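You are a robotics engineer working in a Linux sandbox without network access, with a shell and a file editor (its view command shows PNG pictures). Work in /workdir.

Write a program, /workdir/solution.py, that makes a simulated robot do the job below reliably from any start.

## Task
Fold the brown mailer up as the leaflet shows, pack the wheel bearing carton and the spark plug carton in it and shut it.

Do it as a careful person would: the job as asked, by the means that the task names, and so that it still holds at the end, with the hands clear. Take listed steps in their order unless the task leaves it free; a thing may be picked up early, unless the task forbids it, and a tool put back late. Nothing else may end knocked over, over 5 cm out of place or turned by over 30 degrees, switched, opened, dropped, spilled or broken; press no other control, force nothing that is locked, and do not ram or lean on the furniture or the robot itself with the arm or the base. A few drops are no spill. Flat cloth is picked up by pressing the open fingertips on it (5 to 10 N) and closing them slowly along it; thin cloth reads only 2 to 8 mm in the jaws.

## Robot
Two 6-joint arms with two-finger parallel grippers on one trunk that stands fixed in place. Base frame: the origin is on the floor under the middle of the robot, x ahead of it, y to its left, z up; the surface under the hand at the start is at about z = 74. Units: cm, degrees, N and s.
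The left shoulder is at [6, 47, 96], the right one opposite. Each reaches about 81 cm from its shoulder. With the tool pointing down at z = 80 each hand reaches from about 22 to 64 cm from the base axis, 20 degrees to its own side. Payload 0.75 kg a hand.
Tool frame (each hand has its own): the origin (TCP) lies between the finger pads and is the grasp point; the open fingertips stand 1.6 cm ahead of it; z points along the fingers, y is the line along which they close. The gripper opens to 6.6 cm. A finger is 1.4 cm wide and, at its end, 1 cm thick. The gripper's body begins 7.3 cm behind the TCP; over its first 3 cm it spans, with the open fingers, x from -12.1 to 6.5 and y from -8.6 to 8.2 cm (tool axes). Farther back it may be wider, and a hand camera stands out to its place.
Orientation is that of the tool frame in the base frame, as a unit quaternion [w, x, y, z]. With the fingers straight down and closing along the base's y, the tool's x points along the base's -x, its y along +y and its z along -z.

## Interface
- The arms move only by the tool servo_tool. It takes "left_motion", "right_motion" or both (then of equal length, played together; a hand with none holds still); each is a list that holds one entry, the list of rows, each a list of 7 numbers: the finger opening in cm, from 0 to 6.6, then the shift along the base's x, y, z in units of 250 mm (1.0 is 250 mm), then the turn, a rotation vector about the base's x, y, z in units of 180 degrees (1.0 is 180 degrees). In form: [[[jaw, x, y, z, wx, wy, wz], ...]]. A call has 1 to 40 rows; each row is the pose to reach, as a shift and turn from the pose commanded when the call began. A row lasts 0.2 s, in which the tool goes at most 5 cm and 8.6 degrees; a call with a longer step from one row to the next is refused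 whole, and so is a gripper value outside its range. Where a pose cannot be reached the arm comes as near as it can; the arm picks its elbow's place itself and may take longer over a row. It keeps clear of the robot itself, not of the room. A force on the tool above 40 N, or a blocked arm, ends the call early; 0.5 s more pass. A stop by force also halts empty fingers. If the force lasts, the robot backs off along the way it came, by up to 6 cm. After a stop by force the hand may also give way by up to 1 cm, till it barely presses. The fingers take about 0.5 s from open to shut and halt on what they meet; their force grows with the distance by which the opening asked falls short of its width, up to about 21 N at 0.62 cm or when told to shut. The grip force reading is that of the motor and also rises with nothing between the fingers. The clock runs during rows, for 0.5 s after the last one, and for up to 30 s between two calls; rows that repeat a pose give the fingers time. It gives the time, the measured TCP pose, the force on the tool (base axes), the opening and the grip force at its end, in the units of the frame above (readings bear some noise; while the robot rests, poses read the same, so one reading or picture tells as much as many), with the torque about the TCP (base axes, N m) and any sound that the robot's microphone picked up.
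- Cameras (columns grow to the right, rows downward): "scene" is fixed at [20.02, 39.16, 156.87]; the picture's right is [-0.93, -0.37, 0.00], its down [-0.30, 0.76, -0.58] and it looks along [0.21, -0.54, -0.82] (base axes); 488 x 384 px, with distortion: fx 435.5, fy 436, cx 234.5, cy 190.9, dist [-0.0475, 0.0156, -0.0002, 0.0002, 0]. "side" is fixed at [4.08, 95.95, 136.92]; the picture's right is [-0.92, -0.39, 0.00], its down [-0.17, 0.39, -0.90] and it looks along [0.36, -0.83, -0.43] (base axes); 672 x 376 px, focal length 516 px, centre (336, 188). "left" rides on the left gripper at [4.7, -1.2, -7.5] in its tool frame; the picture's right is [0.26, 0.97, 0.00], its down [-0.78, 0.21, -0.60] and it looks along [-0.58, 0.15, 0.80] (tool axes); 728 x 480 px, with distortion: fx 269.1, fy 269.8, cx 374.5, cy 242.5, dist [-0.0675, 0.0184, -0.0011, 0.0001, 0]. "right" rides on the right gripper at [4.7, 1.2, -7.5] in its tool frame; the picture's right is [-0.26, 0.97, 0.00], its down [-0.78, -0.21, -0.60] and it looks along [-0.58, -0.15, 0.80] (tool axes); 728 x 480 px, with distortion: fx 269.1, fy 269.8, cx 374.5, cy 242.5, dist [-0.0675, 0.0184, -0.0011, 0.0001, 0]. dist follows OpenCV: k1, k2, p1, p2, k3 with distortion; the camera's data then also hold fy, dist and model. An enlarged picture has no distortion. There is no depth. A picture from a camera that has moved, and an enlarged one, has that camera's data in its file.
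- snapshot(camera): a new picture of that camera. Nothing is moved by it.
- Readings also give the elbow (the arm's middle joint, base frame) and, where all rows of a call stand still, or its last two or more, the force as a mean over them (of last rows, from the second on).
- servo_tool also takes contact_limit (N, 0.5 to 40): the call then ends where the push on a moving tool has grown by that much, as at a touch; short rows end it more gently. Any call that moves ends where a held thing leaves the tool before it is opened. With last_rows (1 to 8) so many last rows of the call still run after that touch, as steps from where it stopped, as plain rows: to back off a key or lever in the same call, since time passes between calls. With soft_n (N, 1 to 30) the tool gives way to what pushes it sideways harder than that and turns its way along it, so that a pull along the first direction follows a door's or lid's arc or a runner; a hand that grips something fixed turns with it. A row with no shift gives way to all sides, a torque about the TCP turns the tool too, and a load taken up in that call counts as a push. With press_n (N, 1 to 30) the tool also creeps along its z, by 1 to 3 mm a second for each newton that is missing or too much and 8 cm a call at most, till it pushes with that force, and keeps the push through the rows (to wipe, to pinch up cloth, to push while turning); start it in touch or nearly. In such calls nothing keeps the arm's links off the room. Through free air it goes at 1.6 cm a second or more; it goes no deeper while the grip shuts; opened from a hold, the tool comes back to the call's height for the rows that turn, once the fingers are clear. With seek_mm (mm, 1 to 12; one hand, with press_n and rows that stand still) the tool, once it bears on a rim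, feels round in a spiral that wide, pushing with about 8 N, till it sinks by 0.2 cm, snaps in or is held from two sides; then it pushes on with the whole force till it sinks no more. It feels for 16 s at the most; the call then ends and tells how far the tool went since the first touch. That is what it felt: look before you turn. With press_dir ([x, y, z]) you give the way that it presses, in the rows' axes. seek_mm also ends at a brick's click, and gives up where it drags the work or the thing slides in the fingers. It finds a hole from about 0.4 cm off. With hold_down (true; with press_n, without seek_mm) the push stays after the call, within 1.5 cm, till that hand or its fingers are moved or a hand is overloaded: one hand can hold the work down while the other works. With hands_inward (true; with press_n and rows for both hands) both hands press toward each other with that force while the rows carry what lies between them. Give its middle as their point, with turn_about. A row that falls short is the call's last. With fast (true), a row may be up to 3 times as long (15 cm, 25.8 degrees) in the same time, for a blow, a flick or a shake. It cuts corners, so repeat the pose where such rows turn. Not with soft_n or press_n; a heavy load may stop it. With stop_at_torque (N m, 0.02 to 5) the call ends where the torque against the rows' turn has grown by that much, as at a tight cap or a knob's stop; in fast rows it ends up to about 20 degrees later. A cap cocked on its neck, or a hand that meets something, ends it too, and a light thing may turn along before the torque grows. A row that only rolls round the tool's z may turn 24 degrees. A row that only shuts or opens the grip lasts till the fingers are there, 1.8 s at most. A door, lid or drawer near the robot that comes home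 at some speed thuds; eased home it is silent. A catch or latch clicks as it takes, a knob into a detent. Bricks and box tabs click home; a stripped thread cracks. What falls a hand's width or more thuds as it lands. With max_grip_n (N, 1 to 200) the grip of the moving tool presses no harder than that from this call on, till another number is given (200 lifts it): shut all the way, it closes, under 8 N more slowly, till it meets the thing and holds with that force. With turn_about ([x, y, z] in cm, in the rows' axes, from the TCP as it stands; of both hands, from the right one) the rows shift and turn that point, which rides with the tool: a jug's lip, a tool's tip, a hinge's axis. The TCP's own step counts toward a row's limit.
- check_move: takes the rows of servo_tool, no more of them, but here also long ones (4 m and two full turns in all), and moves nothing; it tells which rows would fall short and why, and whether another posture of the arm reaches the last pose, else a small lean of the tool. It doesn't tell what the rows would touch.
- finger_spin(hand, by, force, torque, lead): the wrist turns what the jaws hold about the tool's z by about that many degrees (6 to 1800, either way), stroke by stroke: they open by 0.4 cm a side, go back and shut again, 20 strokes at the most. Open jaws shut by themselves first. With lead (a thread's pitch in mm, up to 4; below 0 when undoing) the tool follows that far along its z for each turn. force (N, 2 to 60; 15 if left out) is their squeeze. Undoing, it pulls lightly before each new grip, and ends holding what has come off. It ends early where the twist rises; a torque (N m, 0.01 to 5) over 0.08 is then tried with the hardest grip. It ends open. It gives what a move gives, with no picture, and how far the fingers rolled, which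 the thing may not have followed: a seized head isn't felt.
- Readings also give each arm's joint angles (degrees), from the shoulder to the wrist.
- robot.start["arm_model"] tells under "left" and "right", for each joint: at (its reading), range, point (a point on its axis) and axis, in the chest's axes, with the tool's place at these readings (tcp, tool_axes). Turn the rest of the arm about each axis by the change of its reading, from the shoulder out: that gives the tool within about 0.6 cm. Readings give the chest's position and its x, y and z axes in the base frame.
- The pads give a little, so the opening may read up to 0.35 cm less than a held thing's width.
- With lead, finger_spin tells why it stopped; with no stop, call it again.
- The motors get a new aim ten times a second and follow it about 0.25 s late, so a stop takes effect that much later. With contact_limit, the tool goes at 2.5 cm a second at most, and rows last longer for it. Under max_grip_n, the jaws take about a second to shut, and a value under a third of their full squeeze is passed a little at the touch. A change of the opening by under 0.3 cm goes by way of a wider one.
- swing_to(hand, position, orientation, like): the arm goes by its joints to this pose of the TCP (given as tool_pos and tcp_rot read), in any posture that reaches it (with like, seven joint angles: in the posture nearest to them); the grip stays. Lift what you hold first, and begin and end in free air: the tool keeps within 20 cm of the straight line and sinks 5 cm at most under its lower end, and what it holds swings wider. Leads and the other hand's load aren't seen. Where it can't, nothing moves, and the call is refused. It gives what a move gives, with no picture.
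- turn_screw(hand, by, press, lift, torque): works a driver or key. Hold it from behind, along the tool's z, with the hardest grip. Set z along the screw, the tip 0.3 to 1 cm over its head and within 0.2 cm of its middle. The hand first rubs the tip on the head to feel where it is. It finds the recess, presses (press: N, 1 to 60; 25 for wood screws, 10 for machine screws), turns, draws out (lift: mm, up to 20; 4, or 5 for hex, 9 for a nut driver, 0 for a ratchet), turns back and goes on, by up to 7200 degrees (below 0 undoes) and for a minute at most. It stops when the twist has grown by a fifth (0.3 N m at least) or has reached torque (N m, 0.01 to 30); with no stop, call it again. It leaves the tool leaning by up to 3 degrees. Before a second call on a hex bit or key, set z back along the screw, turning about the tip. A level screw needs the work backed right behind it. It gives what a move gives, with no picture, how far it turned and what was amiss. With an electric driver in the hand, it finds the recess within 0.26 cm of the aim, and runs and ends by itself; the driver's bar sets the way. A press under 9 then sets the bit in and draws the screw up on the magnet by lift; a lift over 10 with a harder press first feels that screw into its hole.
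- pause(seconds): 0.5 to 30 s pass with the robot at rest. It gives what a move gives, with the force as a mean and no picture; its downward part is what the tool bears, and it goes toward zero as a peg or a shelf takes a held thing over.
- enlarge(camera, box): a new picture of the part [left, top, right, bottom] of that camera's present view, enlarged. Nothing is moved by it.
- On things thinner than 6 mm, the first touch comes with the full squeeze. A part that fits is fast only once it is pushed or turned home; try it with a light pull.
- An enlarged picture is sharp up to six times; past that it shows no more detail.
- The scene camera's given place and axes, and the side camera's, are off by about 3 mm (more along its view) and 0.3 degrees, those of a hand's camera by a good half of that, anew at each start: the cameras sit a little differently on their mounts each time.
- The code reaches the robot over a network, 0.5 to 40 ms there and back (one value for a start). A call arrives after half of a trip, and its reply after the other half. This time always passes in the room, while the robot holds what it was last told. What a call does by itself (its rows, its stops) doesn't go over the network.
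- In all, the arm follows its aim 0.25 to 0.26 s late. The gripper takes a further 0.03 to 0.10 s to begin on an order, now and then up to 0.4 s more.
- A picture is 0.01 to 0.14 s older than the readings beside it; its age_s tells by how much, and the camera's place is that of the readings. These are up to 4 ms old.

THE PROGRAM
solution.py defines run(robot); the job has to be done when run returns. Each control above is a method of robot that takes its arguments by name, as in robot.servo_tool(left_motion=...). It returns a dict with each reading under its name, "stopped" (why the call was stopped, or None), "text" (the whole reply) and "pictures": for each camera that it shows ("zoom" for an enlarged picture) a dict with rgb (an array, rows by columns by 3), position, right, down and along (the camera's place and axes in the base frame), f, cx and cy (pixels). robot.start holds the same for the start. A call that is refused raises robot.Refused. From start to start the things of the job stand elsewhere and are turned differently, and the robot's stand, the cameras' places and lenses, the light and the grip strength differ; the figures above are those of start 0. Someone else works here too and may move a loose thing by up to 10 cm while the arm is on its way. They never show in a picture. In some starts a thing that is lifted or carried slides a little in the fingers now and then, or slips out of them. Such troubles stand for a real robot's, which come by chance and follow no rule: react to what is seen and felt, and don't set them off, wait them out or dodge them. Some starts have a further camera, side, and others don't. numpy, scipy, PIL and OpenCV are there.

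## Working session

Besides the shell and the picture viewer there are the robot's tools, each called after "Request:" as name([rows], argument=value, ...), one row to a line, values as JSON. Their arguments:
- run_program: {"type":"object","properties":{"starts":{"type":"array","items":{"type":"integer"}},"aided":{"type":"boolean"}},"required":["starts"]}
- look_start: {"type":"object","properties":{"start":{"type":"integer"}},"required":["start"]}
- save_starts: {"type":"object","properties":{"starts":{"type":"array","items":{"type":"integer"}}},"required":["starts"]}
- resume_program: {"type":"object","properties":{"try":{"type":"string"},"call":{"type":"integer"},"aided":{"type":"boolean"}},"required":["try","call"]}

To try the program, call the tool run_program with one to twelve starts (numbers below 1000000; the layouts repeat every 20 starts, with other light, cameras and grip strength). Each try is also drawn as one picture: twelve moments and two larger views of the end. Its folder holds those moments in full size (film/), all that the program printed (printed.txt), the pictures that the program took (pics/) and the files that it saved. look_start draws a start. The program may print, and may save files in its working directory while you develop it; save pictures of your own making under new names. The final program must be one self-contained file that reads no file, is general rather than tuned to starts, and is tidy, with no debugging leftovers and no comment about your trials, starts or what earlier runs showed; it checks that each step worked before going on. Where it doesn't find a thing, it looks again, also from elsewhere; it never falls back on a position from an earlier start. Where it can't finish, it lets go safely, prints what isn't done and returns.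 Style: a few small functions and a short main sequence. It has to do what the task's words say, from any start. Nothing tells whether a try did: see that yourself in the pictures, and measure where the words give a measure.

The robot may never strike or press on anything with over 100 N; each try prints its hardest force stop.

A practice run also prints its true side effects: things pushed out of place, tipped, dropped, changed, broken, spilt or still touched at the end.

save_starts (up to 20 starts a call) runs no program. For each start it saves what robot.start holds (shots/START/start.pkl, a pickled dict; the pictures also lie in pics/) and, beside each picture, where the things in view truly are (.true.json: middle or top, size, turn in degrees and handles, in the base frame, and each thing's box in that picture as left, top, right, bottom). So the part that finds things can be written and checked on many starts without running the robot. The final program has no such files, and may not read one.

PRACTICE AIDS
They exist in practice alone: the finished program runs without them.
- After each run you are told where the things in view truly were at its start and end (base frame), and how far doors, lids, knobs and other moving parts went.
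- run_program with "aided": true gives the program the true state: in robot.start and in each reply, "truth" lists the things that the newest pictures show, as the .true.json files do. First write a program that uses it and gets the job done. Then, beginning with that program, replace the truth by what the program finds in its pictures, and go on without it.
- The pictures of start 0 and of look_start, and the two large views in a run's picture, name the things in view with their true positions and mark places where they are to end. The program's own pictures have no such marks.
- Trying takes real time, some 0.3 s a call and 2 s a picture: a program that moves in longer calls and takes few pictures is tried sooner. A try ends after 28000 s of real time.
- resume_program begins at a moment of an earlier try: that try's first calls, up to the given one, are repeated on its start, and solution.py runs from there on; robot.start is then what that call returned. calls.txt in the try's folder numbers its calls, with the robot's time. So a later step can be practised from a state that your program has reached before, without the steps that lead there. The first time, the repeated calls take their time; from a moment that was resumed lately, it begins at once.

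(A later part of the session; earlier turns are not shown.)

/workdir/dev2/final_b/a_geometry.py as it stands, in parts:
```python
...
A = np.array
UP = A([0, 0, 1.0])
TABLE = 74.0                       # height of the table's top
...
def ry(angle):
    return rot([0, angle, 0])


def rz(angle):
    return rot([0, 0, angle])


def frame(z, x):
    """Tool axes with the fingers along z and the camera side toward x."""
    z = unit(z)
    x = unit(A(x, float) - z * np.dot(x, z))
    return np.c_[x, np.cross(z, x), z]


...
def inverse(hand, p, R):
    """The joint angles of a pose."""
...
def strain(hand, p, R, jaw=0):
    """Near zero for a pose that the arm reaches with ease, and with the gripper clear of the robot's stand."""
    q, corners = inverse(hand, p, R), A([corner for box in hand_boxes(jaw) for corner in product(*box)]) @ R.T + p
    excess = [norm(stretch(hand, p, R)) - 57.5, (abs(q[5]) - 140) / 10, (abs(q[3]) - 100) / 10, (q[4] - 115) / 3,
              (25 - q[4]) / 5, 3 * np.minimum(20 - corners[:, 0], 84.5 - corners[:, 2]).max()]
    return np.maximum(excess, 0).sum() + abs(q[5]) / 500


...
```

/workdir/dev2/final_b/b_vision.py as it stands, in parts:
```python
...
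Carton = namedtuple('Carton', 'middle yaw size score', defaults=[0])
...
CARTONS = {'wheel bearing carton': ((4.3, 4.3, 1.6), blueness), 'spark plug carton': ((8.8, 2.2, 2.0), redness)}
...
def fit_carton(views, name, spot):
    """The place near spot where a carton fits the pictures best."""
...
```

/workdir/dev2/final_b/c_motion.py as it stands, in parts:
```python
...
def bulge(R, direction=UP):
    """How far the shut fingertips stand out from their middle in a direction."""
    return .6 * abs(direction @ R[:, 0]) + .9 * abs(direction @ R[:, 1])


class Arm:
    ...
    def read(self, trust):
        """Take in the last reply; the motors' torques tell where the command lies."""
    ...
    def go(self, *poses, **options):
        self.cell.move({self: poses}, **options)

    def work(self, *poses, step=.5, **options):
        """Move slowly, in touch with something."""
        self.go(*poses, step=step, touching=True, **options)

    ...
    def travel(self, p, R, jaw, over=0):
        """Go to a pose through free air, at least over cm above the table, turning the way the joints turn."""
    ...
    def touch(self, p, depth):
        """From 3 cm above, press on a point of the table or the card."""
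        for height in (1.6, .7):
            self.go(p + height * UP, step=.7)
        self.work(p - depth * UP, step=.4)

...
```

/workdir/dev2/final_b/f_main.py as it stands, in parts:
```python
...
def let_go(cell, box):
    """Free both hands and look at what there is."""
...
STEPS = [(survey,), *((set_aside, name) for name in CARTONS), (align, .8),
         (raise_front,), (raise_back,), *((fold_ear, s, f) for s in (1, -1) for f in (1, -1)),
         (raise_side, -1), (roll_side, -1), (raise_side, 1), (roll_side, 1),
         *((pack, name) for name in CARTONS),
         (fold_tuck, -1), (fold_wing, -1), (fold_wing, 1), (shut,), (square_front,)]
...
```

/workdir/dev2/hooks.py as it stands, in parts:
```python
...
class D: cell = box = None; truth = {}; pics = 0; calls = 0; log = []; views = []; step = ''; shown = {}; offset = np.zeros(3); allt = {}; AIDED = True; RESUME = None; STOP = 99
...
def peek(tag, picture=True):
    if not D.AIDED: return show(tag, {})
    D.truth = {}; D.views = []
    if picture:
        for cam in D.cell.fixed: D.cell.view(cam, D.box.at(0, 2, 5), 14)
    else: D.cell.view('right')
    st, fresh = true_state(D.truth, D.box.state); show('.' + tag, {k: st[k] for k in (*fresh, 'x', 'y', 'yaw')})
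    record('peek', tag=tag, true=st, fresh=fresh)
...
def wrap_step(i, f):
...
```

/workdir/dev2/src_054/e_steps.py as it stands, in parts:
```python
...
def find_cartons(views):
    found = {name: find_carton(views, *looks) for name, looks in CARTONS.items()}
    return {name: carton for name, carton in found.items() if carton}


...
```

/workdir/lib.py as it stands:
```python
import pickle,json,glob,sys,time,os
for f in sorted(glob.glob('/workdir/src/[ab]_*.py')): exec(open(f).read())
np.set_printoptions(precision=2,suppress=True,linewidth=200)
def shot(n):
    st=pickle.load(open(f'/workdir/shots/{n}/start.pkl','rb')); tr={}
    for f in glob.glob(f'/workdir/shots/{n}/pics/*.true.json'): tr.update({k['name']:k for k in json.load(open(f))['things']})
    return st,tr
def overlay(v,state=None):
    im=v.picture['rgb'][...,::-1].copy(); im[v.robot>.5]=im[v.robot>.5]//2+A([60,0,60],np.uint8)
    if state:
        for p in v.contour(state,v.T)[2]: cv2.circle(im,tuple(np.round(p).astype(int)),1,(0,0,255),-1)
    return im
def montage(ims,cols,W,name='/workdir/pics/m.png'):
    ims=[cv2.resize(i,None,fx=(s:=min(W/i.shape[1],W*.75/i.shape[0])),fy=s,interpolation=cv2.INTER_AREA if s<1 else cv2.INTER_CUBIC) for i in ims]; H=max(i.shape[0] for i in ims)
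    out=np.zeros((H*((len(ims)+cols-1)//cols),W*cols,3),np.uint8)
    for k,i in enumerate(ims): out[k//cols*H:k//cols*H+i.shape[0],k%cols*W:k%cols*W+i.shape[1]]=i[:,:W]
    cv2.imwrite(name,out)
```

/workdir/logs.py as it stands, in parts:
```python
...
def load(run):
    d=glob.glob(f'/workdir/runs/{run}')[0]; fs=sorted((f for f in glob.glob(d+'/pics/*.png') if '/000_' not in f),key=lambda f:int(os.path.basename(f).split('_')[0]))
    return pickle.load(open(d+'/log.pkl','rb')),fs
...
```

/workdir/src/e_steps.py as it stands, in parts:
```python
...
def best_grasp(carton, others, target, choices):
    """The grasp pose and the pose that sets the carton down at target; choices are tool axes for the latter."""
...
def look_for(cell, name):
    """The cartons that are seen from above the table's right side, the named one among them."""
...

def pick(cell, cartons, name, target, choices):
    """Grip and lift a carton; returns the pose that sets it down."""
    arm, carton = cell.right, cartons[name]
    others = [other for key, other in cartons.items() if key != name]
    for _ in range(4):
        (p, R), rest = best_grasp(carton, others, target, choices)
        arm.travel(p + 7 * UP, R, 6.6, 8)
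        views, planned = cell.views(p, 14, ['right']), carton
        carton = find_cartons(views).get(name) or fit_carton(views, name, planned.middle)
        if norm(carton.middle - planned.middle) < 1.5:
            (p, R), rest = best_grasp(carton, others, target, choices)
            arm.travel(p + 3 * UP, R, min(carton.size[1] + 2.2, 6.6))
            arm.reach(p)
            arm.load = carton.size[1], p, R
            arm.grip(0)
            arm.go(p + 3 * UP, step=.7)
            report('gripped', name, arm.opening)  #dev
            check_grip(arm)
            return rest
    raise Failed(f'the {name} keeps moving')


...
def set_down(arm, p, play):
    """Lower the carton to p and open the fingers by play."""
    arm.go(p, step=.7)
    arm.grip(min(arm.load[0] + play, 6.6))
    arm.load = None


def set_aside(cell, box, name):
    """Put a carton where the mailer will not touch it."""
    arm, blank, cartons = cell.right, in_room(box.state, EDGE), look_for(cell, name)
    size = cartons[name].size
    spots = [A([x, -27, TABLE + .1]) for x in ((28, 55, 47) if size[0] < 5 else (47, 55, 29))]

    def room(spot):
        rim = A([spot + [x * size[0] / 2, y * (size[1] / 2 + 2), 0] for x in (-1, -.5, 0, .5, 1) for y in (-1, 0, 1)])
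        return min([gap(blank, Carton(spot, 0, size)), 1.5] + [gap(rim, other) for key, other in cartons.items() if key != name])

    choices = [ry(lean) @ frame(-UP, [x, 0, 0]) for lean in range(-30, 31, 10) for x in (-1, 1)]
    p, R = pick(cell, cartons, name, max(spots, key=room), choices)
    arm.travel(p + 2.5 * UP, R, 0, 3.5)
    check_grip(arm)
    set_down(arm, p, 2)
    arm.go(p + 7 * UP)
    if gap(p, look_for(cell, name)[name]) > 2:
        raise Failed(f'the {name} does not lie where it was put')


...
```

```bash
cd /workdir && python3 -c "
from PIL import Image, ImageDraw
import json
n=['076_right','081_right','104_right','108_right','113_right','136_right','141_right','167_right']
W=Image.new('RGB',(1456,4*360),'black')
W=Image.new('RGB',(4*400,2*264))
for i,k in enumerate(n):
    im=Image.open(f'runs/064_start96/pics/{k}.png').resize((400,264))
    j=json.load(open(f'runs/064_start96/pics/{k}.json'))
    print(k,{a:b for a,b in j.items() if a in('position','along','right')})
    ImageDraw.Draw(im).text((4,4),k,fill='yellow')
    W.paste(im,(400*(i%4),264*(i//4)))
W.save('pics/m.png')
"
```

```text
076_right {'position': [41.26, -34.8, 106.1], 'right': [-0.9876, 0.1539, -0.0305], 'along': [0.1114, 0.5512, -0.8269]}
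081_right {'position': [24.78, -27.9, 91.03], 'right': [-0.9746, 0.2217, -0.0335], 'along': [0.1575, 0.5704, -0.8061]}
104_right {'position': [34.27, -29.24, 102.36], 'right': [-0.9889, 0.1448, 0.0349], 'along': [0.1054, 0.8459, -0.5228]}
108_right {'position': [41.12, -34.76, 106.24], 'right': [-0.9862, 0.1627, -0.0328], 'along': [0.119, 0.555, -0.8233]}
113_right {'position': [23.85, -26.38, 91.56], 'right': [-0.9601, 0.1229, 0.2512], 'along': [-0.139, 0.5699, -0.8099]}
136_right {'position': [41.45, -35.05, 106.11], 'right': [-0.9869, 0.1572, -0.0342], 'along': [0.1169, 0.5548, -0.8237]}
141_right {'position': [23.81, -26.16, 91.46], 'right': [-0.9598, 0.1279, 0.2497], 'along': [-0.1355, 0.5679, -0.8119]}
167_right {'position': [23.87, -26.43, 91.49], 'right': [-0.9621, 0.114, 0.2478], 'along': [-0.1427, 0.5638, -0.8135]}
```

View /workdir/pics/m.png

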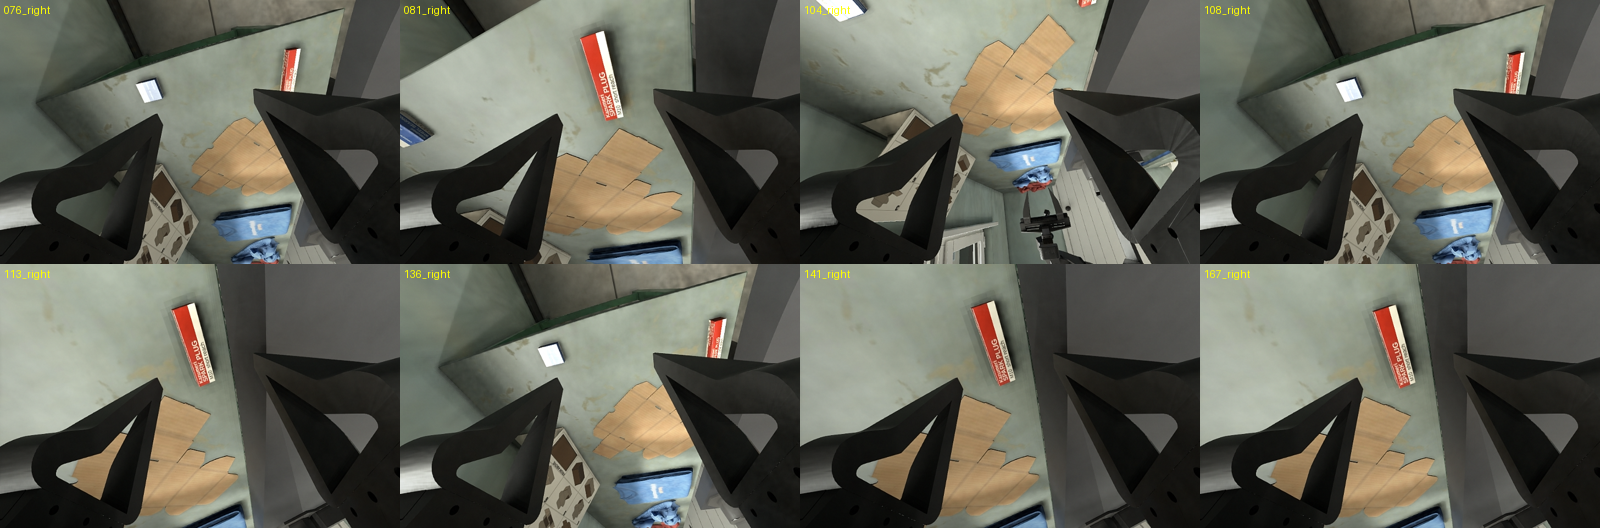

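```bash
cd /workdir && sed -n 135,218p src/a_geometry.py; grep -n "CARTON" src/b_vision.py; sed -n '/^def carton_/,$p' src/b_vision.py | head -120; cat dev2/hooks.py dev2/aided.py mk.sh
```

```text
              (25 - q[4]) / 5, 3 * np.minimum(20 - corners[:, 0], 84.5 - corners[:, 2]).max()]
    return np.maximum(excess, 0).sum() + abs(q[5]) / 500


def natural(hand, p, lean=0):
    """Tool axes with an unrolled wrist and the fingers leaning away from the shoulder."""
    out = unit((p - shoulder(hand)) * [1, 1, 0])
    return rot(np.cross(out, UP) * lean) @ frame(-UP, -out)


def hand_boxes(jaw):
    """The gripper as boxes in tool axes: camera, body, fingers."""
    boxes = [((2.3, 6.5), (-2.6, 2.6), (-11.5, -8.7)), ((-2.3, 2.3), (-8, 8), (-11.3, -8.8)),
             ((-12.1, -7), (-2.3, 2.3), (-15, -10.8)), ((-7, 2.3), (-3, 3), (-15, -12)), ((-4, 4), (-4, 4), (-25, -12))]
    finger = (-1.5, 0, .7, 1), (-3.2, -1.5, 1.3, 1.6), (-5, -3.2, 2, 2.4), (-8.8, -5, 2.8, 2.8)
    for s, (z0, z1, x, y) in product((-1, 1), finger):
        boxes.append(((-x, x), sorted((s * jaw / 2, s * (jaw / 2 + y))), (z0, z1)))
    return A(boxes)


# The mailer's build

def mirrored(*half):
    return [*half, *((-u, v) for u, v in half[::-1])]


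def blank_panels():
    """For each panel: its parent, a point of its crease, the crease's axis and its outline in the flat blank."""
    panels = {
        'base': (None, (0, 0), (1, 0), mirrored((8.58, -4.6), (8.58, 4.6))),
        'front': ('base', (0, -4.6), (-1, 0),
                  mirrored((.01, -9.4), (.6, -9.6), (.95, -10), (1.08, -10.45), (8.34, -10.45), (8.34, -4.6))),
        'back': ('base', (0, 4.6), (1, 0), mirrored((8.34, 4.6), (8.34, 10.5))),
        'lid': ('back', (0, 10.5), (1, 0), mirrored((7.77, 10.5), (7.77, 19.45))),
        'tuck': ('lid', (0, 19.45), (1, 0),
                 mirrored((7.36, 19.45), (7.36, 22.6), (7.18, 23.5), (6.7, 24.2), (6, 24.65), (5.2, 24.8)))}
    ear = [(8.34, 4.8), (12.05, 4.8), (12.47, 5.2), (12.47, 8.75), (10, 10.22), (8.34, 10.3)]
    for s, side in HAND.items():
        for name, parent, u, outline in (
                ('outer', 'base', 8.58, [(8.58, -4.65), (14.47, -4.65), (14.47, 4.65), (8.58, 4.65)]),
                ('top', side + ' outer', 14.47, [(14.47, -4.38), (14.96, -4.36), (14.96, 4.36), (14.47, 4.38)]),
                ('inner', side + ' top', 14.96, [(14.96, -4.36), (20.62, -4.08), (20.62, 4.08), (14.96, 4.36)]),
                ('front ear', 'front', 8.34, [(u, -v) for u, v in ear[::-1]]),
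                ('back ear', 'back', 8.34, ear),
                ('wing', 'lid', 7.77, [(7.77, 10.7), (8.6, 10.85), (9.5, 11.2), (10.3, 11.7), (11.2, 12.4), (12, 13.3),
                                       (12.82, 14.45), (12.82, 17.15), (7.77, 18.95)])):
            panels[f'{side} {name}'] = (parent, (s * u, 0), (0, -s), [(s * a, b) for a, b in outline][::s])
    return panels


PANELS = blank_panels()
CREASES = list(PANELS)[1:]
EARS = {(s, f): f'{HAND[s]} {wall} ear' for s in HAND for f, wall in ((-1, 'front'), (1, 'back'))}


def place(state):
    """Each panel's transform from blank to base coordinates; state holds x, y, yaw and the creases' angles."""
    T = {'base': hom([state['x'], state['y'], TABLE + THICK / 2], rz(state['yaw']))}
    for name in CREASES:
        parent, at, axis, _ = PANELS[name]
        R, at = rot(A([*axis, 0]) * state.get(name, 0)), A([*at, 0])
        T[name] = T[parent] @ hom(at - R @ at, R)
    return T


def edge_points(name, spacing):
    """Points along a panel's outline, each with the outline's direction."""
    corners = A([(u, v, 0) for u, v in PANELS[name][3]])
    return [(a + (b - a) * t, unit(b - a)) for a, b in zip(corners, np.roll(corners, -1, 0))
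            for t in np.linspace(0, 1, int(norm(b - a) / spacing) + 1, endpoint=False)]


EDGE_PANEL, EDGE, ALONG = map(A, zip(*[(i, *e) for i, name in enumerate(PANELS) for e in edge_points(name, .5)]))
RIM_PANEL, RIM, _ = map(A, zip(*[(i, *e) for i, name in enumerate(PANELS) for e in edge_points(name, 3)]))


def in_room(state, points, panel=EDGE_PANEL):
    """Blank points, each on its panel, in base coordinates."""
    T = A(list(place(state).values()))[panel]
    return np.einsum('nij,nj->ni', T[:, :3, :3], points) + T[:, :3, 3]


def outlines(state):
    return in_room(state, RIM, RIM_PANEL)
6:CARTON_AREA = (19, 72), (-46, 13)
308:CARTONS = {'wheel bearing carton': ((4.3, 4.3, 1.6), blueness), 'spark plug carton': ((8.8, 2.2, 2.0), redness)}
339:    (size, tint), ground, pose = CARTONS[name], table_grid(*CARTON_AREA), spot * [1, 1, 0]
350:    size, tint = CARTONS[name]
351:    ground, votes = table_grid(*CARTON_AREA, size[2]), 0
361:    ground = table_grid(*CARTON_AREA, 1.8)
372:    cartons = {name: fit_carton(views, name, spot) for name in CARTONS if (spot := spot_carton(views, name)) is not None}
373:    for spot in pale_spots(views[-1]) if len(cartons) < len(CARTONS) else ():
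374:        fits = {name: fit_carton(views[-1:], name, spot) for name in CARTONS}
def carton_marks(view, tint, ground):
    """How much each pixel stands out from the table at these points, by a carton's colour or by being pale."""
    pale = np.where(view.robot > 0, np.nan, np.log(view.rgb.min(-1) + 15))
    around = sample(pale, view.project(ground))
    table = np.nanmedian(around) if np.isfinite(around).any() else np.inf
    return np.minimum(2 * tint(view.rgb) + np.maximum((pale - table) / .15 - .8, 0), 1)


def carton_score(views, marks, size, poses):
    """For each pose (x, y, yaw) of a carton: how well the marked pixels fill its outline, and its top's edges show."""
    half, height = A(size[:2]) / 2, size[2]
    rim, out = map(A, zip(*[((side + t * side[::-1]) * half, side) for side in A([(-1, 0), (1, 0), (0, -1), (0, 1)])
                            for t in np.linspace(-.85, .85, int(half @ abs(side[::-1])) + 3)]))
    points = np.concatenate([np.c_[rim + d * out, np.full(len(rim), TABLE + z)] for z in (height, 0) for d in (-.2, .2)])
    (x, y, _), (c, s) = points.T, cs(poses[:, 2:])
    room = np.stack(np.broadcast_arrays(poses[:, :1] + c * x - s * y, poses[:, 1:2] + s * x + c * y, points[:, 2]), -1)
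    scores = []
    for view, mark in zip(views, marks):
        pixels = view.project(room)
        inner, outer, *_ = np.split(np.log(sample(view.rgb, pixels) + 15), 4, 1)
        top, beside_top, foot, beside_foot = np.split(sample(mark, pixels), 4, 1)
        each = np.minimum(norm(inner - outer), .4) + (top + foot - np.minimum(beside_top, beside_foot)) / 2
        scores.append(np.nan_to_num(each, nan=.5).mean(1))
    return np.average(scores, 0, [min(.06 / view.pixel_size(room[0, 0]), 1) ** .5 for view in views])


def fit_carton(views, name, spot):
    """The place near spot where a carton fits the pictures best."""
    (size, tint), ground, pose = CARTONS[name], table_grid(*CARTON_AREA), spot * [1, 1, 0]
    marks = [carton_marks(view, tint, ground[norm(ground[..., :2] - pose[:2]) < 9]) for view in views]
    for shift, turn, n in ((3.5, 90, 15), (3, 15, 13), (.5, 8, 7), (.15, 3, 7)):
        poses = pose + A(list(product(*(np.linspace(-d, d, n) for d in (shift, shift, turn)))))
        scores = carton_score(views, marks, size, poses)
        pose = poses[scores.argmax()]
    return Carton(A([*pose[:2], TABLE]), pose[2], size, scores.max())


def spot_carton(views, name):
    """The place where a carton's colour shows most, or None."""
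    size, tint = CARTONS[name]
    ground, votes = table_grid(*CARTON_AREA, size[2]), 0
    for view in views:
        pixels = view.project(ground)
        votes = votes + np.nan_to_num(np.maximum(sample(tint(view.rgb), pixels) - .15, -.15) * (1 - sample(view.robot, pixels)))
    votes = cv2.GaussianBlur(votes, (0, 0), 2.2)
    return ground.reshape(-1, 3)[votes.argmax()] if votes.max() > .15 else None


def pale_spots(view):
    """The places of the three most striking small pale things on the table."""
    ground = table_grid(*CARTON_AREA, 1.8)
    votes = np.nan_to_num(sample(carton_marks(view, blueness, table_grid((22, 60), (-40, -15))), view.project(ground)))
    votes = cv2.GaussianBlur(votes, (0, 0), 3) - cv2.GaussianBlur(votes, (0, 0), 9)
    for _ in range(3):
        spot = ground.reshape(-1, 3)[votes.argmax()]
        votes[norm(ground - spot) < 6] = 0
        yield spot


def find_cartons(views):
    """The cartons that are seen: by their colour or, where glare washes that out, by their shape in the last view."""
    cartons = {name: fit_carton(views, name, spot) for name in CARTONS if (spot := spot_carton(views, name)) is not None}
    for spot in pale_spots(views[-1]) if len(cartons) < len(CARTONS) else ():
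        fits = {name: fit_carton(views[-1:], name, spot) for name in CARTONS}
        name = max(fits, key=lambda key: fits[key].score)
        if fits[name].score > .95 and all(norm(other.middle - fits[name].middle) > 3 for other in cartons.values()):
            cartons.setdefault(name, fits[name])
    return cartons


# ---- development hooks
import pickle, base64, time
from scipy.optimize import least_squares
np.set_printoptions(precision=2, suppress=True, linewidth=250)
TRUE_NAMES = {'front wall': 'front', 'back wall': 'back', 'lid': 'lid', 'tuck flap': 'tuck'}
MID = {'front': (0, -4.6), 'back': (0, 4.6), 'lid': (0, 10.5), 'tuck': (0, 19.46)}
for s, k in HAND.items():
    TRUE_NAMES.update({f'{k} {a}': f'{k} {b}' for a, b in (('outer wall', 'outer'), ('wall top', 'top'), ('inner wall', 'inner'), ('front ear', 'front ear'), ('back ear', 'back ear'), ('lid wing', 'wing'))})
    MID.update({k + ' outer': (8.58 * s, 0), k + ' top': (14.47 * s, 0), k + ' inner': (14.96 * s, 0), k + ' front ear': (8.34 * s, -7.59), k + ' back ear': (8.34 * s, 7.6), k + ' wing': (7.77 * s, 14.88)})
def short(k): return ''.join(w[0].upper() if w in SIDE else w[:1] if len(k.split()) == 3 else w[:3] for w in k.split()) if ' ' in k else k
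def true_state(tr, prior):
    st = dict(prior); piv = []; fresh = set()
    if 'brown mailer' in tr:
        m = tr['brown mailer']; st.update(x=m['centre'][0], y=m['centre'][1], yaw=prior['yaw'] + wrap(m['yaw'] - prior['yaw']))
    for n, t in tr.items():
        k = TRUE_NAMES.get(n[13:])
        if k: st[k] = t['now']; piv.append((k, t['pivot'])); fresh.add(k)
    def f(x):
        M = place({**st, 'x': x[0], 'y': x[1], 'yaw': x[2]})
        return np.r_[x[0] - st['x'], x[1] - st['y'], (x[2] - st['yaw']) * .1, np.ravel([apply(M[k], [*MID[k], 0])[:2] - p[:2] for k, p in piv])]
    x = least_squares(f, [st['x'], st['y'], st['yaw']], loss='cauchy', f_scale=.1).x
    st.update(x=x[0], y=x[1], yaw=x[2]); return st, fresh
class D: cell = box = None; truth = {}; pics = 0; calls = 0; log = []; views = []; step = ''; shown = {}; offset = np.zeros(3); allt = {}; AIDED = True; RESUME = None; STOP = 99
def report(*a): print('  #', *[round(x, 2) if isinstance(x, float) else x for x in a])
_call = Cell.call
def call(self, control, **kw):
    D.cell = self; D.calls += 1
    r = _call(self, control, **kw); D.truth.update(t := {t['name']: t for t in r.get('truth', [])}); D.allt.update(t)
    if control in ('snapshot', 'enlarge'):
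        pic = r['pictures']['zoom' if control == 'enlarge' else kw['camera']]
        D.views.append((kw['camera'], D.pics, {k: v for k, v in pic.items() if k != 'rgb'}, {k: v for k, v in r.items() if k not in ('text', 'pictures', 'truth')})); D.pics += 1
    else:
        odd = [l[:260] for l in r['text'].split('\n') if l.strip() and not l.startswith(('t:', 'left_', 'right_', 'chest', 'truth', 'stops so far')) and 'joints allow a turn' not in l]
        if odd: print('  TEXT t%.0f' % r['t'], odd)
    return r
Cell.call = call
def show(tag, st, more=''):
    ch = {k: v for k, v in st.items() if abs(v - D.shown.get(k, 0)) > (.3 if k in 'xy' else 1.9 if k == 'yaw' else 4)}; D.shown.update(ch); c = D.cell
    arms = ' '.join('%s%.1f/%.0fN/j%.1f' % (a.hand[0], norm(a.goal[0] - a.pose()[0]), norm(c.reply[a.hand + '_force']), a.opening) for a in c.arm.values() if norm(a.goal[0] - a.aside) > .1)
    print(f"  {tag} t{c.reply['t']:.0f} [{arms}]", ' '.join(f'{short(k)}={v:.1f}' if k in 'xy' else f'{short(k)}={v:.0f}' for k, v in ch.items()), more)
def record(kind, **kw):
    D.log.append(dict(kind=kind, step=D.step, t=D.cell.reply['t'], views=D.views, cal=dict(D.cell.cal), holder=D.box.holder, cartons={k: v for k, v in D.allt.items() if k in CARTONS}, **kw)); D.views = []
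def peek(tag, picture=True):
    if not D.AIDED: return show(tag, {})
    D.truth = {}; D.views = []
    if picture:
        for cam in D.cell.fixed: D.cell.view(cam, D.box.at(0, 2, 5), 14)
    else: D.cell.view('right')
    st, fresh = true_state(D.truth, D.box.state); show('.' + tag, {k: st[k] for k in (*fresh, 'x', 'y', 'yaw')})
    record('peek', tag=tag, true=st, fresh=fresh)
_measure = Mailer.measure
def logged_measure(self, views, changed):
    expected = dict(self.state); t0 = time.process_time()
    st, ag = measure(views, self.state, self.cell.cal, changed); t0 = time.process_time() - t0
    true, fresh, err = {}, (), ''
    if D.AIDED:
        true, fresh = true_state(D.truth, st); e = {k: st[k] - true[k] for k in st}; e['x'] -= D.offset[0]; e['y'] -= D.offset[1]
        err = ' '.join(['e%.1f,%.1f,%.0f' % (e['x'], e['y'], e['yaw'])] * int(np.hypot(e['x'], e['y']) > .35 or abs(e['yaw']) > 2) + ['!%s=%.0f' % (short(k), true[k]) for k in fresh if abs(e[k]) > (7 if k[-3:] not in ('top', 'ner') else 20)])
    show('look a%.0f' % (ag * 100), st, err)
    D.views = D.views[-len(views):]; record('look', expected=expected, changed=list(changed), found=dict(st), true=true, fresh=fresh); D.truth = {}
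    if ag < .55: raise Failed('the mailer is not seen well enough')
    self.state = st
_find_cartons = find_cartons
def find_cartons(views):
    cs_ = _find_cartons(views); o = []
    for name in CARTONS:
        c, t = cs_.get(name), D.allt.get(name)
        if c and t:
            e = c.middle[:2] - t['centre'][:2] - D.offset[:2]
            o += [name[:5], c.middle[:2].round(1), 'e%.1f,%d s%.2f' % (norm(e), round(wrap(c.yaw - t['yaw'], 90 if c.size[0] < 5 else 180)), c.score), '!' * int(norm(e) > 1), t.get('tilt') or '']
        else: o += [name[:5], c.middle[:2].round(1) if c else 'none', t and t['centre']]
    print('  cartons', *o)
    keep = D.views[-len(views):]; D.views = keep; record('cartons', name='spark plug carton', found={k: tuple(c) for k, c in cs_.items()}, state=dict(D.box.state)); D.views = list(keep)
    return cs_
_calibrate = calibrate
def calibrate(views, state, cal):
    st, ag = _calibrate(views, state, cal); record('survey', state=dict(st))
    if D.AIDED:
        true = true_state(D.allt, st)[0]; D.offset = A([st[k] - true[k] for k in ('x', 'y', 'yaw')]); print('  survey error', D.offset)
    return st, ag
_views = Cell.views
def fresh_views(self, *a, **k):
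    D.truth = {}; return _views(self, *a, **k)
Cell.views = fresh_views; Mailer.measure = logged_measure
def wrap_step(i, f):
    def g(cell, box, *a):
        D.cell, D.box, D.step = cell, box, f'{f.__name__}{list(a)}'
        if D.RESUME:
            d = pickle.loads(base64.b64decode(D.RESUME))
            if i < d['next']: return
            for s, arm in cell.arm.items(): arm.__dict__.update(d['arms'][s])
            cell.cal.update(d['cal']); cell.fixed = {k: {**v, 'rgb': np.zeros(v['rgb'], np.uint8)} for k, v in d['fixed'].items()}
            box.__dict__.update(d['box']); D.calls = d['calls']; D.offset = d['offset']; D.allt = d['allt']; D.RESUME = None
        if i >= D.STOP: return
        D.allt.update({t['name']: t for t in cell.robot.start.get('truth', []) if t['name'] not in D.allt})
        print('=====', i, D.step, 'call', D.calls, 't%.0f' % cell.reply['t'])
        try: f(cell, box, *a)
        finally: pickle.dump(D.log, open('log.pkl', 'wb'))
        pickle.dump(dict(next=i + 1, calls=D.calls, offset=D.offset, allt=D.allt, cal=cell.cal, box={k: v for k, v in box.__dict__.items() if k != 'cell'},
                         arms={s: {k: v for k, v in a.__dict__.items() if k != 'cell'} for s, a in cell.arm.items()},
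                         fixed={k: {**v, 'rgb': v['rgb'].shape} for k, v in cell.fixed.items()}), open(f'mark{i + 1}.pkl', 'wb'))
    g.__name__ = f.__name__
    return g
STEPS = [(wrap_step(i, f), *a) for i, (f, *a) in enumerate(STEPS)]
_run = run
def run(robot):
    try: _run(robot)
    except Exception:
        import traceback; print(traceback.format_exc())
    print(' \n' * 1200)

#!/bin/bash
# [X="aided extra"] mk.sh [run mark]
cd /workdir; (cat src/*.py dev2/hooks.py; for f in ${X-aided}; do cat dev2/$f.py; done
if [ -n "$1" ]; then echo "D.RESUME='$(base64 -w0 $(ls -d runs/$1*)/mark$2.pkl)'"; python3 -c "
import pickle,sys;print('call',pickle.load(open('$(ls -d runs/$1*)/mark$2.pkl','rb'))['calls'],file=sys.stderr)"; fi) > solution.py; python3 -m py_compile solution.py
```

```bash
cd /workdir && cat > reachmap.py <<'EOF'
exec(open('/workdir/lib.py').read())
for f in sorted(glob.glob('/workdir/src/[cde]_*.py')): exec(open(f).read())
for n in range(1000,1020):
    st,tr=shot(n)
    print(n,*[(k[:5],np.round(tr[k]['centre'][:2],0).tolist(),round(tr[k]['yaw'])) for k in tr if k in CARTONS or 'leaf' in k or k=='brown mailer'])
print([ (k,v.get('centre'),v.get('size')) for k,v in tr.items() if not k.startswith('brown mailer ')])
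choices = [ry(lean) @ frame(-UP, [x, 0, 0]) for lean in range(-30, 31, 10) for x in (-1, 1)]
for name,tx in (('spark plug carton',47),('wheel bearing carton',55)):
  size=CARTONS[name][0]
  for y in (-15,-24,-34):
    print(name,'y',y)
    for x in (19.5,21,23,25,27,29,50,56,62):
        row=[]
        for yaw in (0,30,60,90,120,150) if size[0]>5 else (0,30,60):
            g,r=best_grasp(Carton(A([x,y,TABLE]),yaw,size),[],A([tx,-27,TABLE+.1]),choices)
            row.append(strain('right',*g,size[1]+2.2))
        print('  ',x,np.round(row,1))
EOF
python3 reachmap.py
```

```text
1000 ('brown', [38.0, -1.0], -81) ('wheel', [38.0, -27.0], 102) ('spark', [57.0, -22.0], -37)
1001 ('brown', [42.0, 7.0], -152) ('wheel', [61.0, -27.0], 25) ('spark', [41.0, -33.0], 15)
1002 ('brown', [35.0, 2.0], -85) ('wheel', [33.0, -33.0], 107) ('spark', [31.0, -24.0], -122)
1003 ('brown', [34.0, -2.0], -103) ('wheel', [55.0, -19.0], 70) ('spark', [28.0, -27.0], -139)
1004 ('brown', [40.0, 6.0], 175) ('wheel', [30.0, -22.0], -13) ('spark', [45.0, -25.0], -125)
1005 ('brown', [37.0, 5.0], -66) ('wheel', [26.0, -17.0], -164) ('spark', [43.0, -26.0], 171)
1006 ('brown', [36.0, -2.0], -126) ('wheel', [32.0, -27.0], 106) ('spark', [54.0, -24.0], 148)
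1007 ('brown', [36.0, 5.0], -59) ('wheel', [42.0, -14.0], 121) ('spark', [52.0, -23.0], -100)
1008 ('brown', [35.0, -2.0], -73) ('wheel', [42.0, -31.0], -26) ('spark', [30.0, -30.0], 134)
1009 ('brown', [33.0, 5.0], -64) ('wheel', [54.0, -21.0], -137) ('spark', [30.0, -25.0], 151)
1010 ('brown', [37.0, 2.0], 112) ('wheel', [52.0, -26.0], 101) ('spark', [45.0, -30.0], -110)
1011 ('brown', [34.0, 6.0], -157) ('wheel', [53.0, -19.0], -123) ('spark', [23.0, -24.0], -111)
1012 ('brown', [33.0, 6.0], -133) ('wheel', [47.0, -28.0], -30) ('spark', [28.0, -22.0], 159)
1013 ('brown', [36.0, 3.0], -107) ('wheel', [30.0, -21.0], -135) ('spark', [46.0, -26.0], 113)
1014 ('brown', [33.0, 5.0], -128) ('wheel', [50.0, -16.0], -70) ('spark', [41.0, -25.0], 162)
1015 ('brown', [36.0, -6.0], -117) ('wheel', [37.0, -28.0], -66) ('spark', [25.0, -29.0], 75)
1016 ('brown', [40.0, 0.0], 40) ('wheel', [50.0, -18.0], 149) ('spark', [26.0, -24.0], -95)
1017 ('brown', [42.0, 11.0], -159) ('wheel', [41.0, -22.0], -74) ('spark', [32.0, -21.0], -16)
1018 ('brown', [33.0, -1.0], -94) ('wheel', [47.0, -22.0], 144) ('spark', [37.0, -27.0], 60)
1019 ('brown', [32.0, 7.0], -100) ('wheel', [42.0, -22.0], -89) ('spark', [28.0, -24.0], 108)
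[('brown mailer', [31.6, 7.1, 74.1], [17.1, 9.2, 0.2]), ('wheel bearing carton', [42.5, -21.5, 74.8], [4.3, 4.3, 1.6]), ('spark plug carton', [28.3, -24.4, 75.0], [8.8, 2.2, 2.0])]
spark plug carton y -15
   19.5 [ 0.1  3.1  6.8 11.8  6.9  3.2]
   21 [0.1 0.  2.3 7.3 2.4 0.1]
   23 [0.1 0.  2.1 1.3 2.2 0.1]
   25 [0.1 0.  0.  2.5 0.1 0.1]
   27 [0.1 0.1 0.  2.5 0.1 0.1]
   29 [0.1 0.  0.  0.1 0.1 0.1]
   50 [0.1 0.  0.  0.1 0.2 0.1]
   56 [0.1 0.  0.1 0.1 2.  0.2]
   62 [0.3 0.  0.3 1.9 0.5 1.8]
spark plug carton y -24
   19.5 [ 0.1  3.1  6.8 11.8  6.9  3.1]
   21 [0.1 0.  2.3 7.3 2.4 0.1]
   23 [0.1 0.  2.1 1.3 2.2 0.1]
   25 [0.1 0.  0.  2.5 0.1 0.1]
   27 [0.1 0.  0.  2.5 0.1 0.1]
   29 [0.1 0.  0.  0.1 0.1 0.1]
   50 [0.1 0.  0.1 0.1 0.2 0.1]
   56 [0.  0.  0.1 0.1 0.2 0.1]
   62 [0.1 0.  0.2 0.2 2.7 0.2]
spark plug carton y -34
   19.5 [ 0.   3.1  6.8 11.8  6.8  3.1]
   21 [0.  0.  2.3 7.3 2.3 0. ]
   23 [0.  0.  2.1 1.3 2.1 0. ]
   25 [0.  0.  0.  0.1 0.1 0.1]
   27 [0.  0.  0.  3.1 0.1 0.1]
   29 [0.  0.  0.  0.1 0.1 0.1]
   50 [0.  0.  0.1 0.1 0.1 0.1]
   56 [0.  0.  0.1 0.2 0.1 0.1]
   62 [0.  0.  0.1 0.2 0.1 0.1]
wheel bearing carton y -15
   19.5 [ 4.5 10.4 10.5]
   21 [0.3 5.9 6. ]
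   23 [0.2 0.  0.1]
   25 [0.1 0.  0.2]
   27 [0.1 0.1 0.1]
   29 [0.1 0.  0. ]
   50 [0.1 0.  0. ]
   56 [0.1 0.  0.1]
   62 [0.8 0.  0.8]
wheel bearing carton y -24
   19.5 [ 4.3 10.4 10.4]
   21 [0.1 5.9 5.9]
   23 [0.3 0.  0.1]
   25 [0.1 0.  0.2]
   27 [0.1 0.  0.1]
   29 [0.1 0.  0. ]
   50 [0.1 0.  0.1]
   56 [0.  0.  0.1]
   62 [0.1 0.  0.2]
wheel bearing carton y -34
   19.5 [ 4.3 10.4 10.4]
   21 [0.  5.9 5.9]
   23 [0. 0. 0.]
   25 [0.  0.  0.3]
   27 [0.  0.  0.1]
   29 [0. 0. 0.]
   50 [0.  0.  0.1]
   56 [0.  0.  0.1]
   62 [0.  0.  0.1]
```

```bash
cd /workdir && cat > t1.py <<'EOF'
exec(open('/workdir/lib.py').read())
for f in sorted(glob.glob('/workdir/src/[cde]_*.py')): exec(open(f).read())
for lean in (10,20,30):
  for cam in ([-1,0,0],[1,0,0]):
    R=frame([-np.tan(np.radians(lean)),0,-1],cam)
    print(lean,cam,[round(float(strain('right',A([x,y,TABLE+z]),R)),1) for x,z in ((20,2.4),(21.5,2.4),(21,8),(27,2.4)) for y in (-8,-20,-36)], inverse('right',A([21,-20,76.]),R))
EOF
python3 t1.py; grep -n "hand_boxes\|84.5" src/*.py; cat final.sh; ls dev2
```

```text
10 [-1, 0, 0] [5.8, 5.8, 5.7, 1.3, 1.3, 1.2, 0.2, 0.2, 0.1, 0.1, 0.1, 0.0] [ 55.22  20.22 125.56  12.64  40.66  45.15]
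10 [1, 0, 0] [5.9, 5.9, 7.7, 1.4, 1.4, 3.3, 0.3, 0.3, 1.8, 0.3, 0.3, 2.5] [  55.22   20.22  125.56   12.64   40.66 -134.85]
20 [-1, 0, 0] [2.9, 2.8, 2.8, 0.1, 0.1, 0.0, 0.1, 0.1, 0.0, 0.1, 0.1, 0.0] [ 50.34  24.36 120.58  20.12  49.93  35.3 ]
20 [1, 0, 0] [3.0, 3.4, 5.5, 0.3, 0.8, 2.8, 0.3, 0.3, 2.4, 0.3, 1.0, 2.9] [  50.34   24.36  120.58   20.12   49.93 -144.7 ]
30 [-1, 0, 0] [1.9, 1.9, 1.8, 0.1, 0.1, 0.0, 0.1, 0.1, 0.0, 0.1, 0.1, 0.0] [ 46.3   29.46 115.17  24.78  59.59  29.03]
30 [1, 0, 0] [2.1, 3.2, 5.0, 0.3, 1.4, 3.2, 0.3, 1.0, 2.8, 0.3, 1.5, 3.2] [  46.3    29.46  115.17   24.78   59.59 -150.97]
src/a_geometry.py:133:    q, corners = inverse(hand, p, R), A([corner for box in hand_boxes(jaw) for corner in product(*box)]) @ R.T + p
src/a_geometry.py:135:              (25 - q[4]) / 5, 3 * np.minimum(20 - corners[:, 0], 84.5 - corners[:, 2]).max()]
src/a_geometry.py:145:def hand_boxes(jaw):
src/b_vision.py:89:            boxes = hand_boxes(self.jaws[hand])[own:] + A([-1, 1]) * (.15 if own else .7)
#!/bin/bash
cd /workdir; cat src/*.py | grep -v '#dev' > solution.py; python3 -m py_compile solution.py && wc solution.py
grep -nE 'peek|report\(|truth|pickle|open\(' solution.py
python3 - <<'P'
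import ast,re,builtins
src=open('/workdir/solution.py').read(); t=ast.parse(src)
names=[n.name for n in ast.walk(t) if isinstance(n,(ast.FunctionDef,ast.ClassDef))]
for n in set(names):
    if len(re.findall(r'\b'+n+r'\b',src))<2 and not n.startswith('__'): print('unused',n)
print('max line',max(map(len,src.splitlines())), sum(len(l)>130 for l in src.splitlines()))
P
aided.py
b_vision_old.txt
crops.py
cshow.py
ct.py
dry.py
et.py
et2.py
final_a
final_b
force.py
hooks.py
kink.py
noside.py
ns.py
pale.py
pale2.py
probe.py
scoop.py
src_054
src_055
stop.py
vb.py
vc.py
vs.py
vt.py
x_hook.py
```

```bash
cd /workdir && python3 - <<'EOF'
p='src/e_steps.py'; s=open(p).read()
s=s.replace('''def pick(cell, cartons, name, target, choices):
''','''def look_closely(cell, name, carton):
    """A carton as it is seen from the hand above it."""
    views = cell.views(carton.middle, 14, ['right'])
    return find_cartons(views).get(name) or fit_carton(views, name, carton.middle)


def pull_out(cell, name, carton, x=27):
    """Drag a carton by its top away from the robot's stand, beside which the gripper has no room."""
    arm, R = cell.right, frame([-.6, 0, -1], [-1, 0, 0])
    arm.travel(carton.middle + 8 * UP, R, 6.6, 8)
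    top = look_closely(cell, name, carton).middle + (carton.size[2] + bulge(R)) * UP
    arm.go((top + 3 * UP, R, 0))
    arm.touch(top, .6)
    peek('pressed')  #dev
    arm.work(A([x, top[1] - 2, top[2] - .6]), step=.8)
    peek('dragged')  #dev
    arm.go(arm.goal[0] + 7 * UP)


def pick(cell, cartons, name, target, choices):
''')
s=s.replace('''        views, planned = cell.views(p, 14, ['right']), carton
        carton = find_cartons(views).get(name) or fit_carton(views, name, planned.middle)
''','''        planned, carton = carton, look_closely(cell, name, carton)
''')
s=s.replace('''    size = cartons[name].size
    spots =''','''    if cartons[name].middle[0] < 22.5:
        pull_out(cell, name, cartons[name])
        cartons = look_for(cell, name)
    size = cartons[name].size
    spots =''')
open(p,'w').write(s)
EOF
cat > dev2/pulltest.py <<'EOF'

D.STOP = 4
def pulltest(cell, box):
    arm = cell.right
    seed = int(abs(cell.robot.start['right_tool_pos'][0]) * 100) % 3
    cases = [(('spark plug carton', 80, 20.3), ('spark plug carton', 100, 21.5)), (('spark plug carton', 60, 21), ('wheel bearing carton', 40, 21)), (('wheel bearing carton', 10, 20.5), ('spark plug carton', 120, 21))][seed]
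    for name, yaw, x in cases:
        print('CASE', name, yaw, x)
        for k in range(3):
            try:
                choices = [rz(yaw + t) @ frame(-UP, [1, 0, 0]) for t in (0, 180)]
                p, R = pick(cell, look_for(cell, name), name, A([29, -21 if name[0] == 's' else -27, TABLE + .1]), choices)
                arm.travel(p + 2.5 * UP, R, 0, 3.5); set_down(arm, p, 2); arm.go(p + 7 * UP)
                pull_out(cell, name, look_for(cell, name)[name], x)
                print('  now at', D.allt[name])
                break
            except Failed as e:
                print('setup', e); let_go(cell, box)
        for k in range(3):
            try:
                set_aside(cell, box, name); break
            except Failed as e:
                print('trouble', e); let_go(cell, box)
        print('  end at', D.allt[name])
STEPS[3] = (wrap_step(3, pulltest),)
EOF
X="aided pulltest" ./mk.sh
```

```text
(no output)
```

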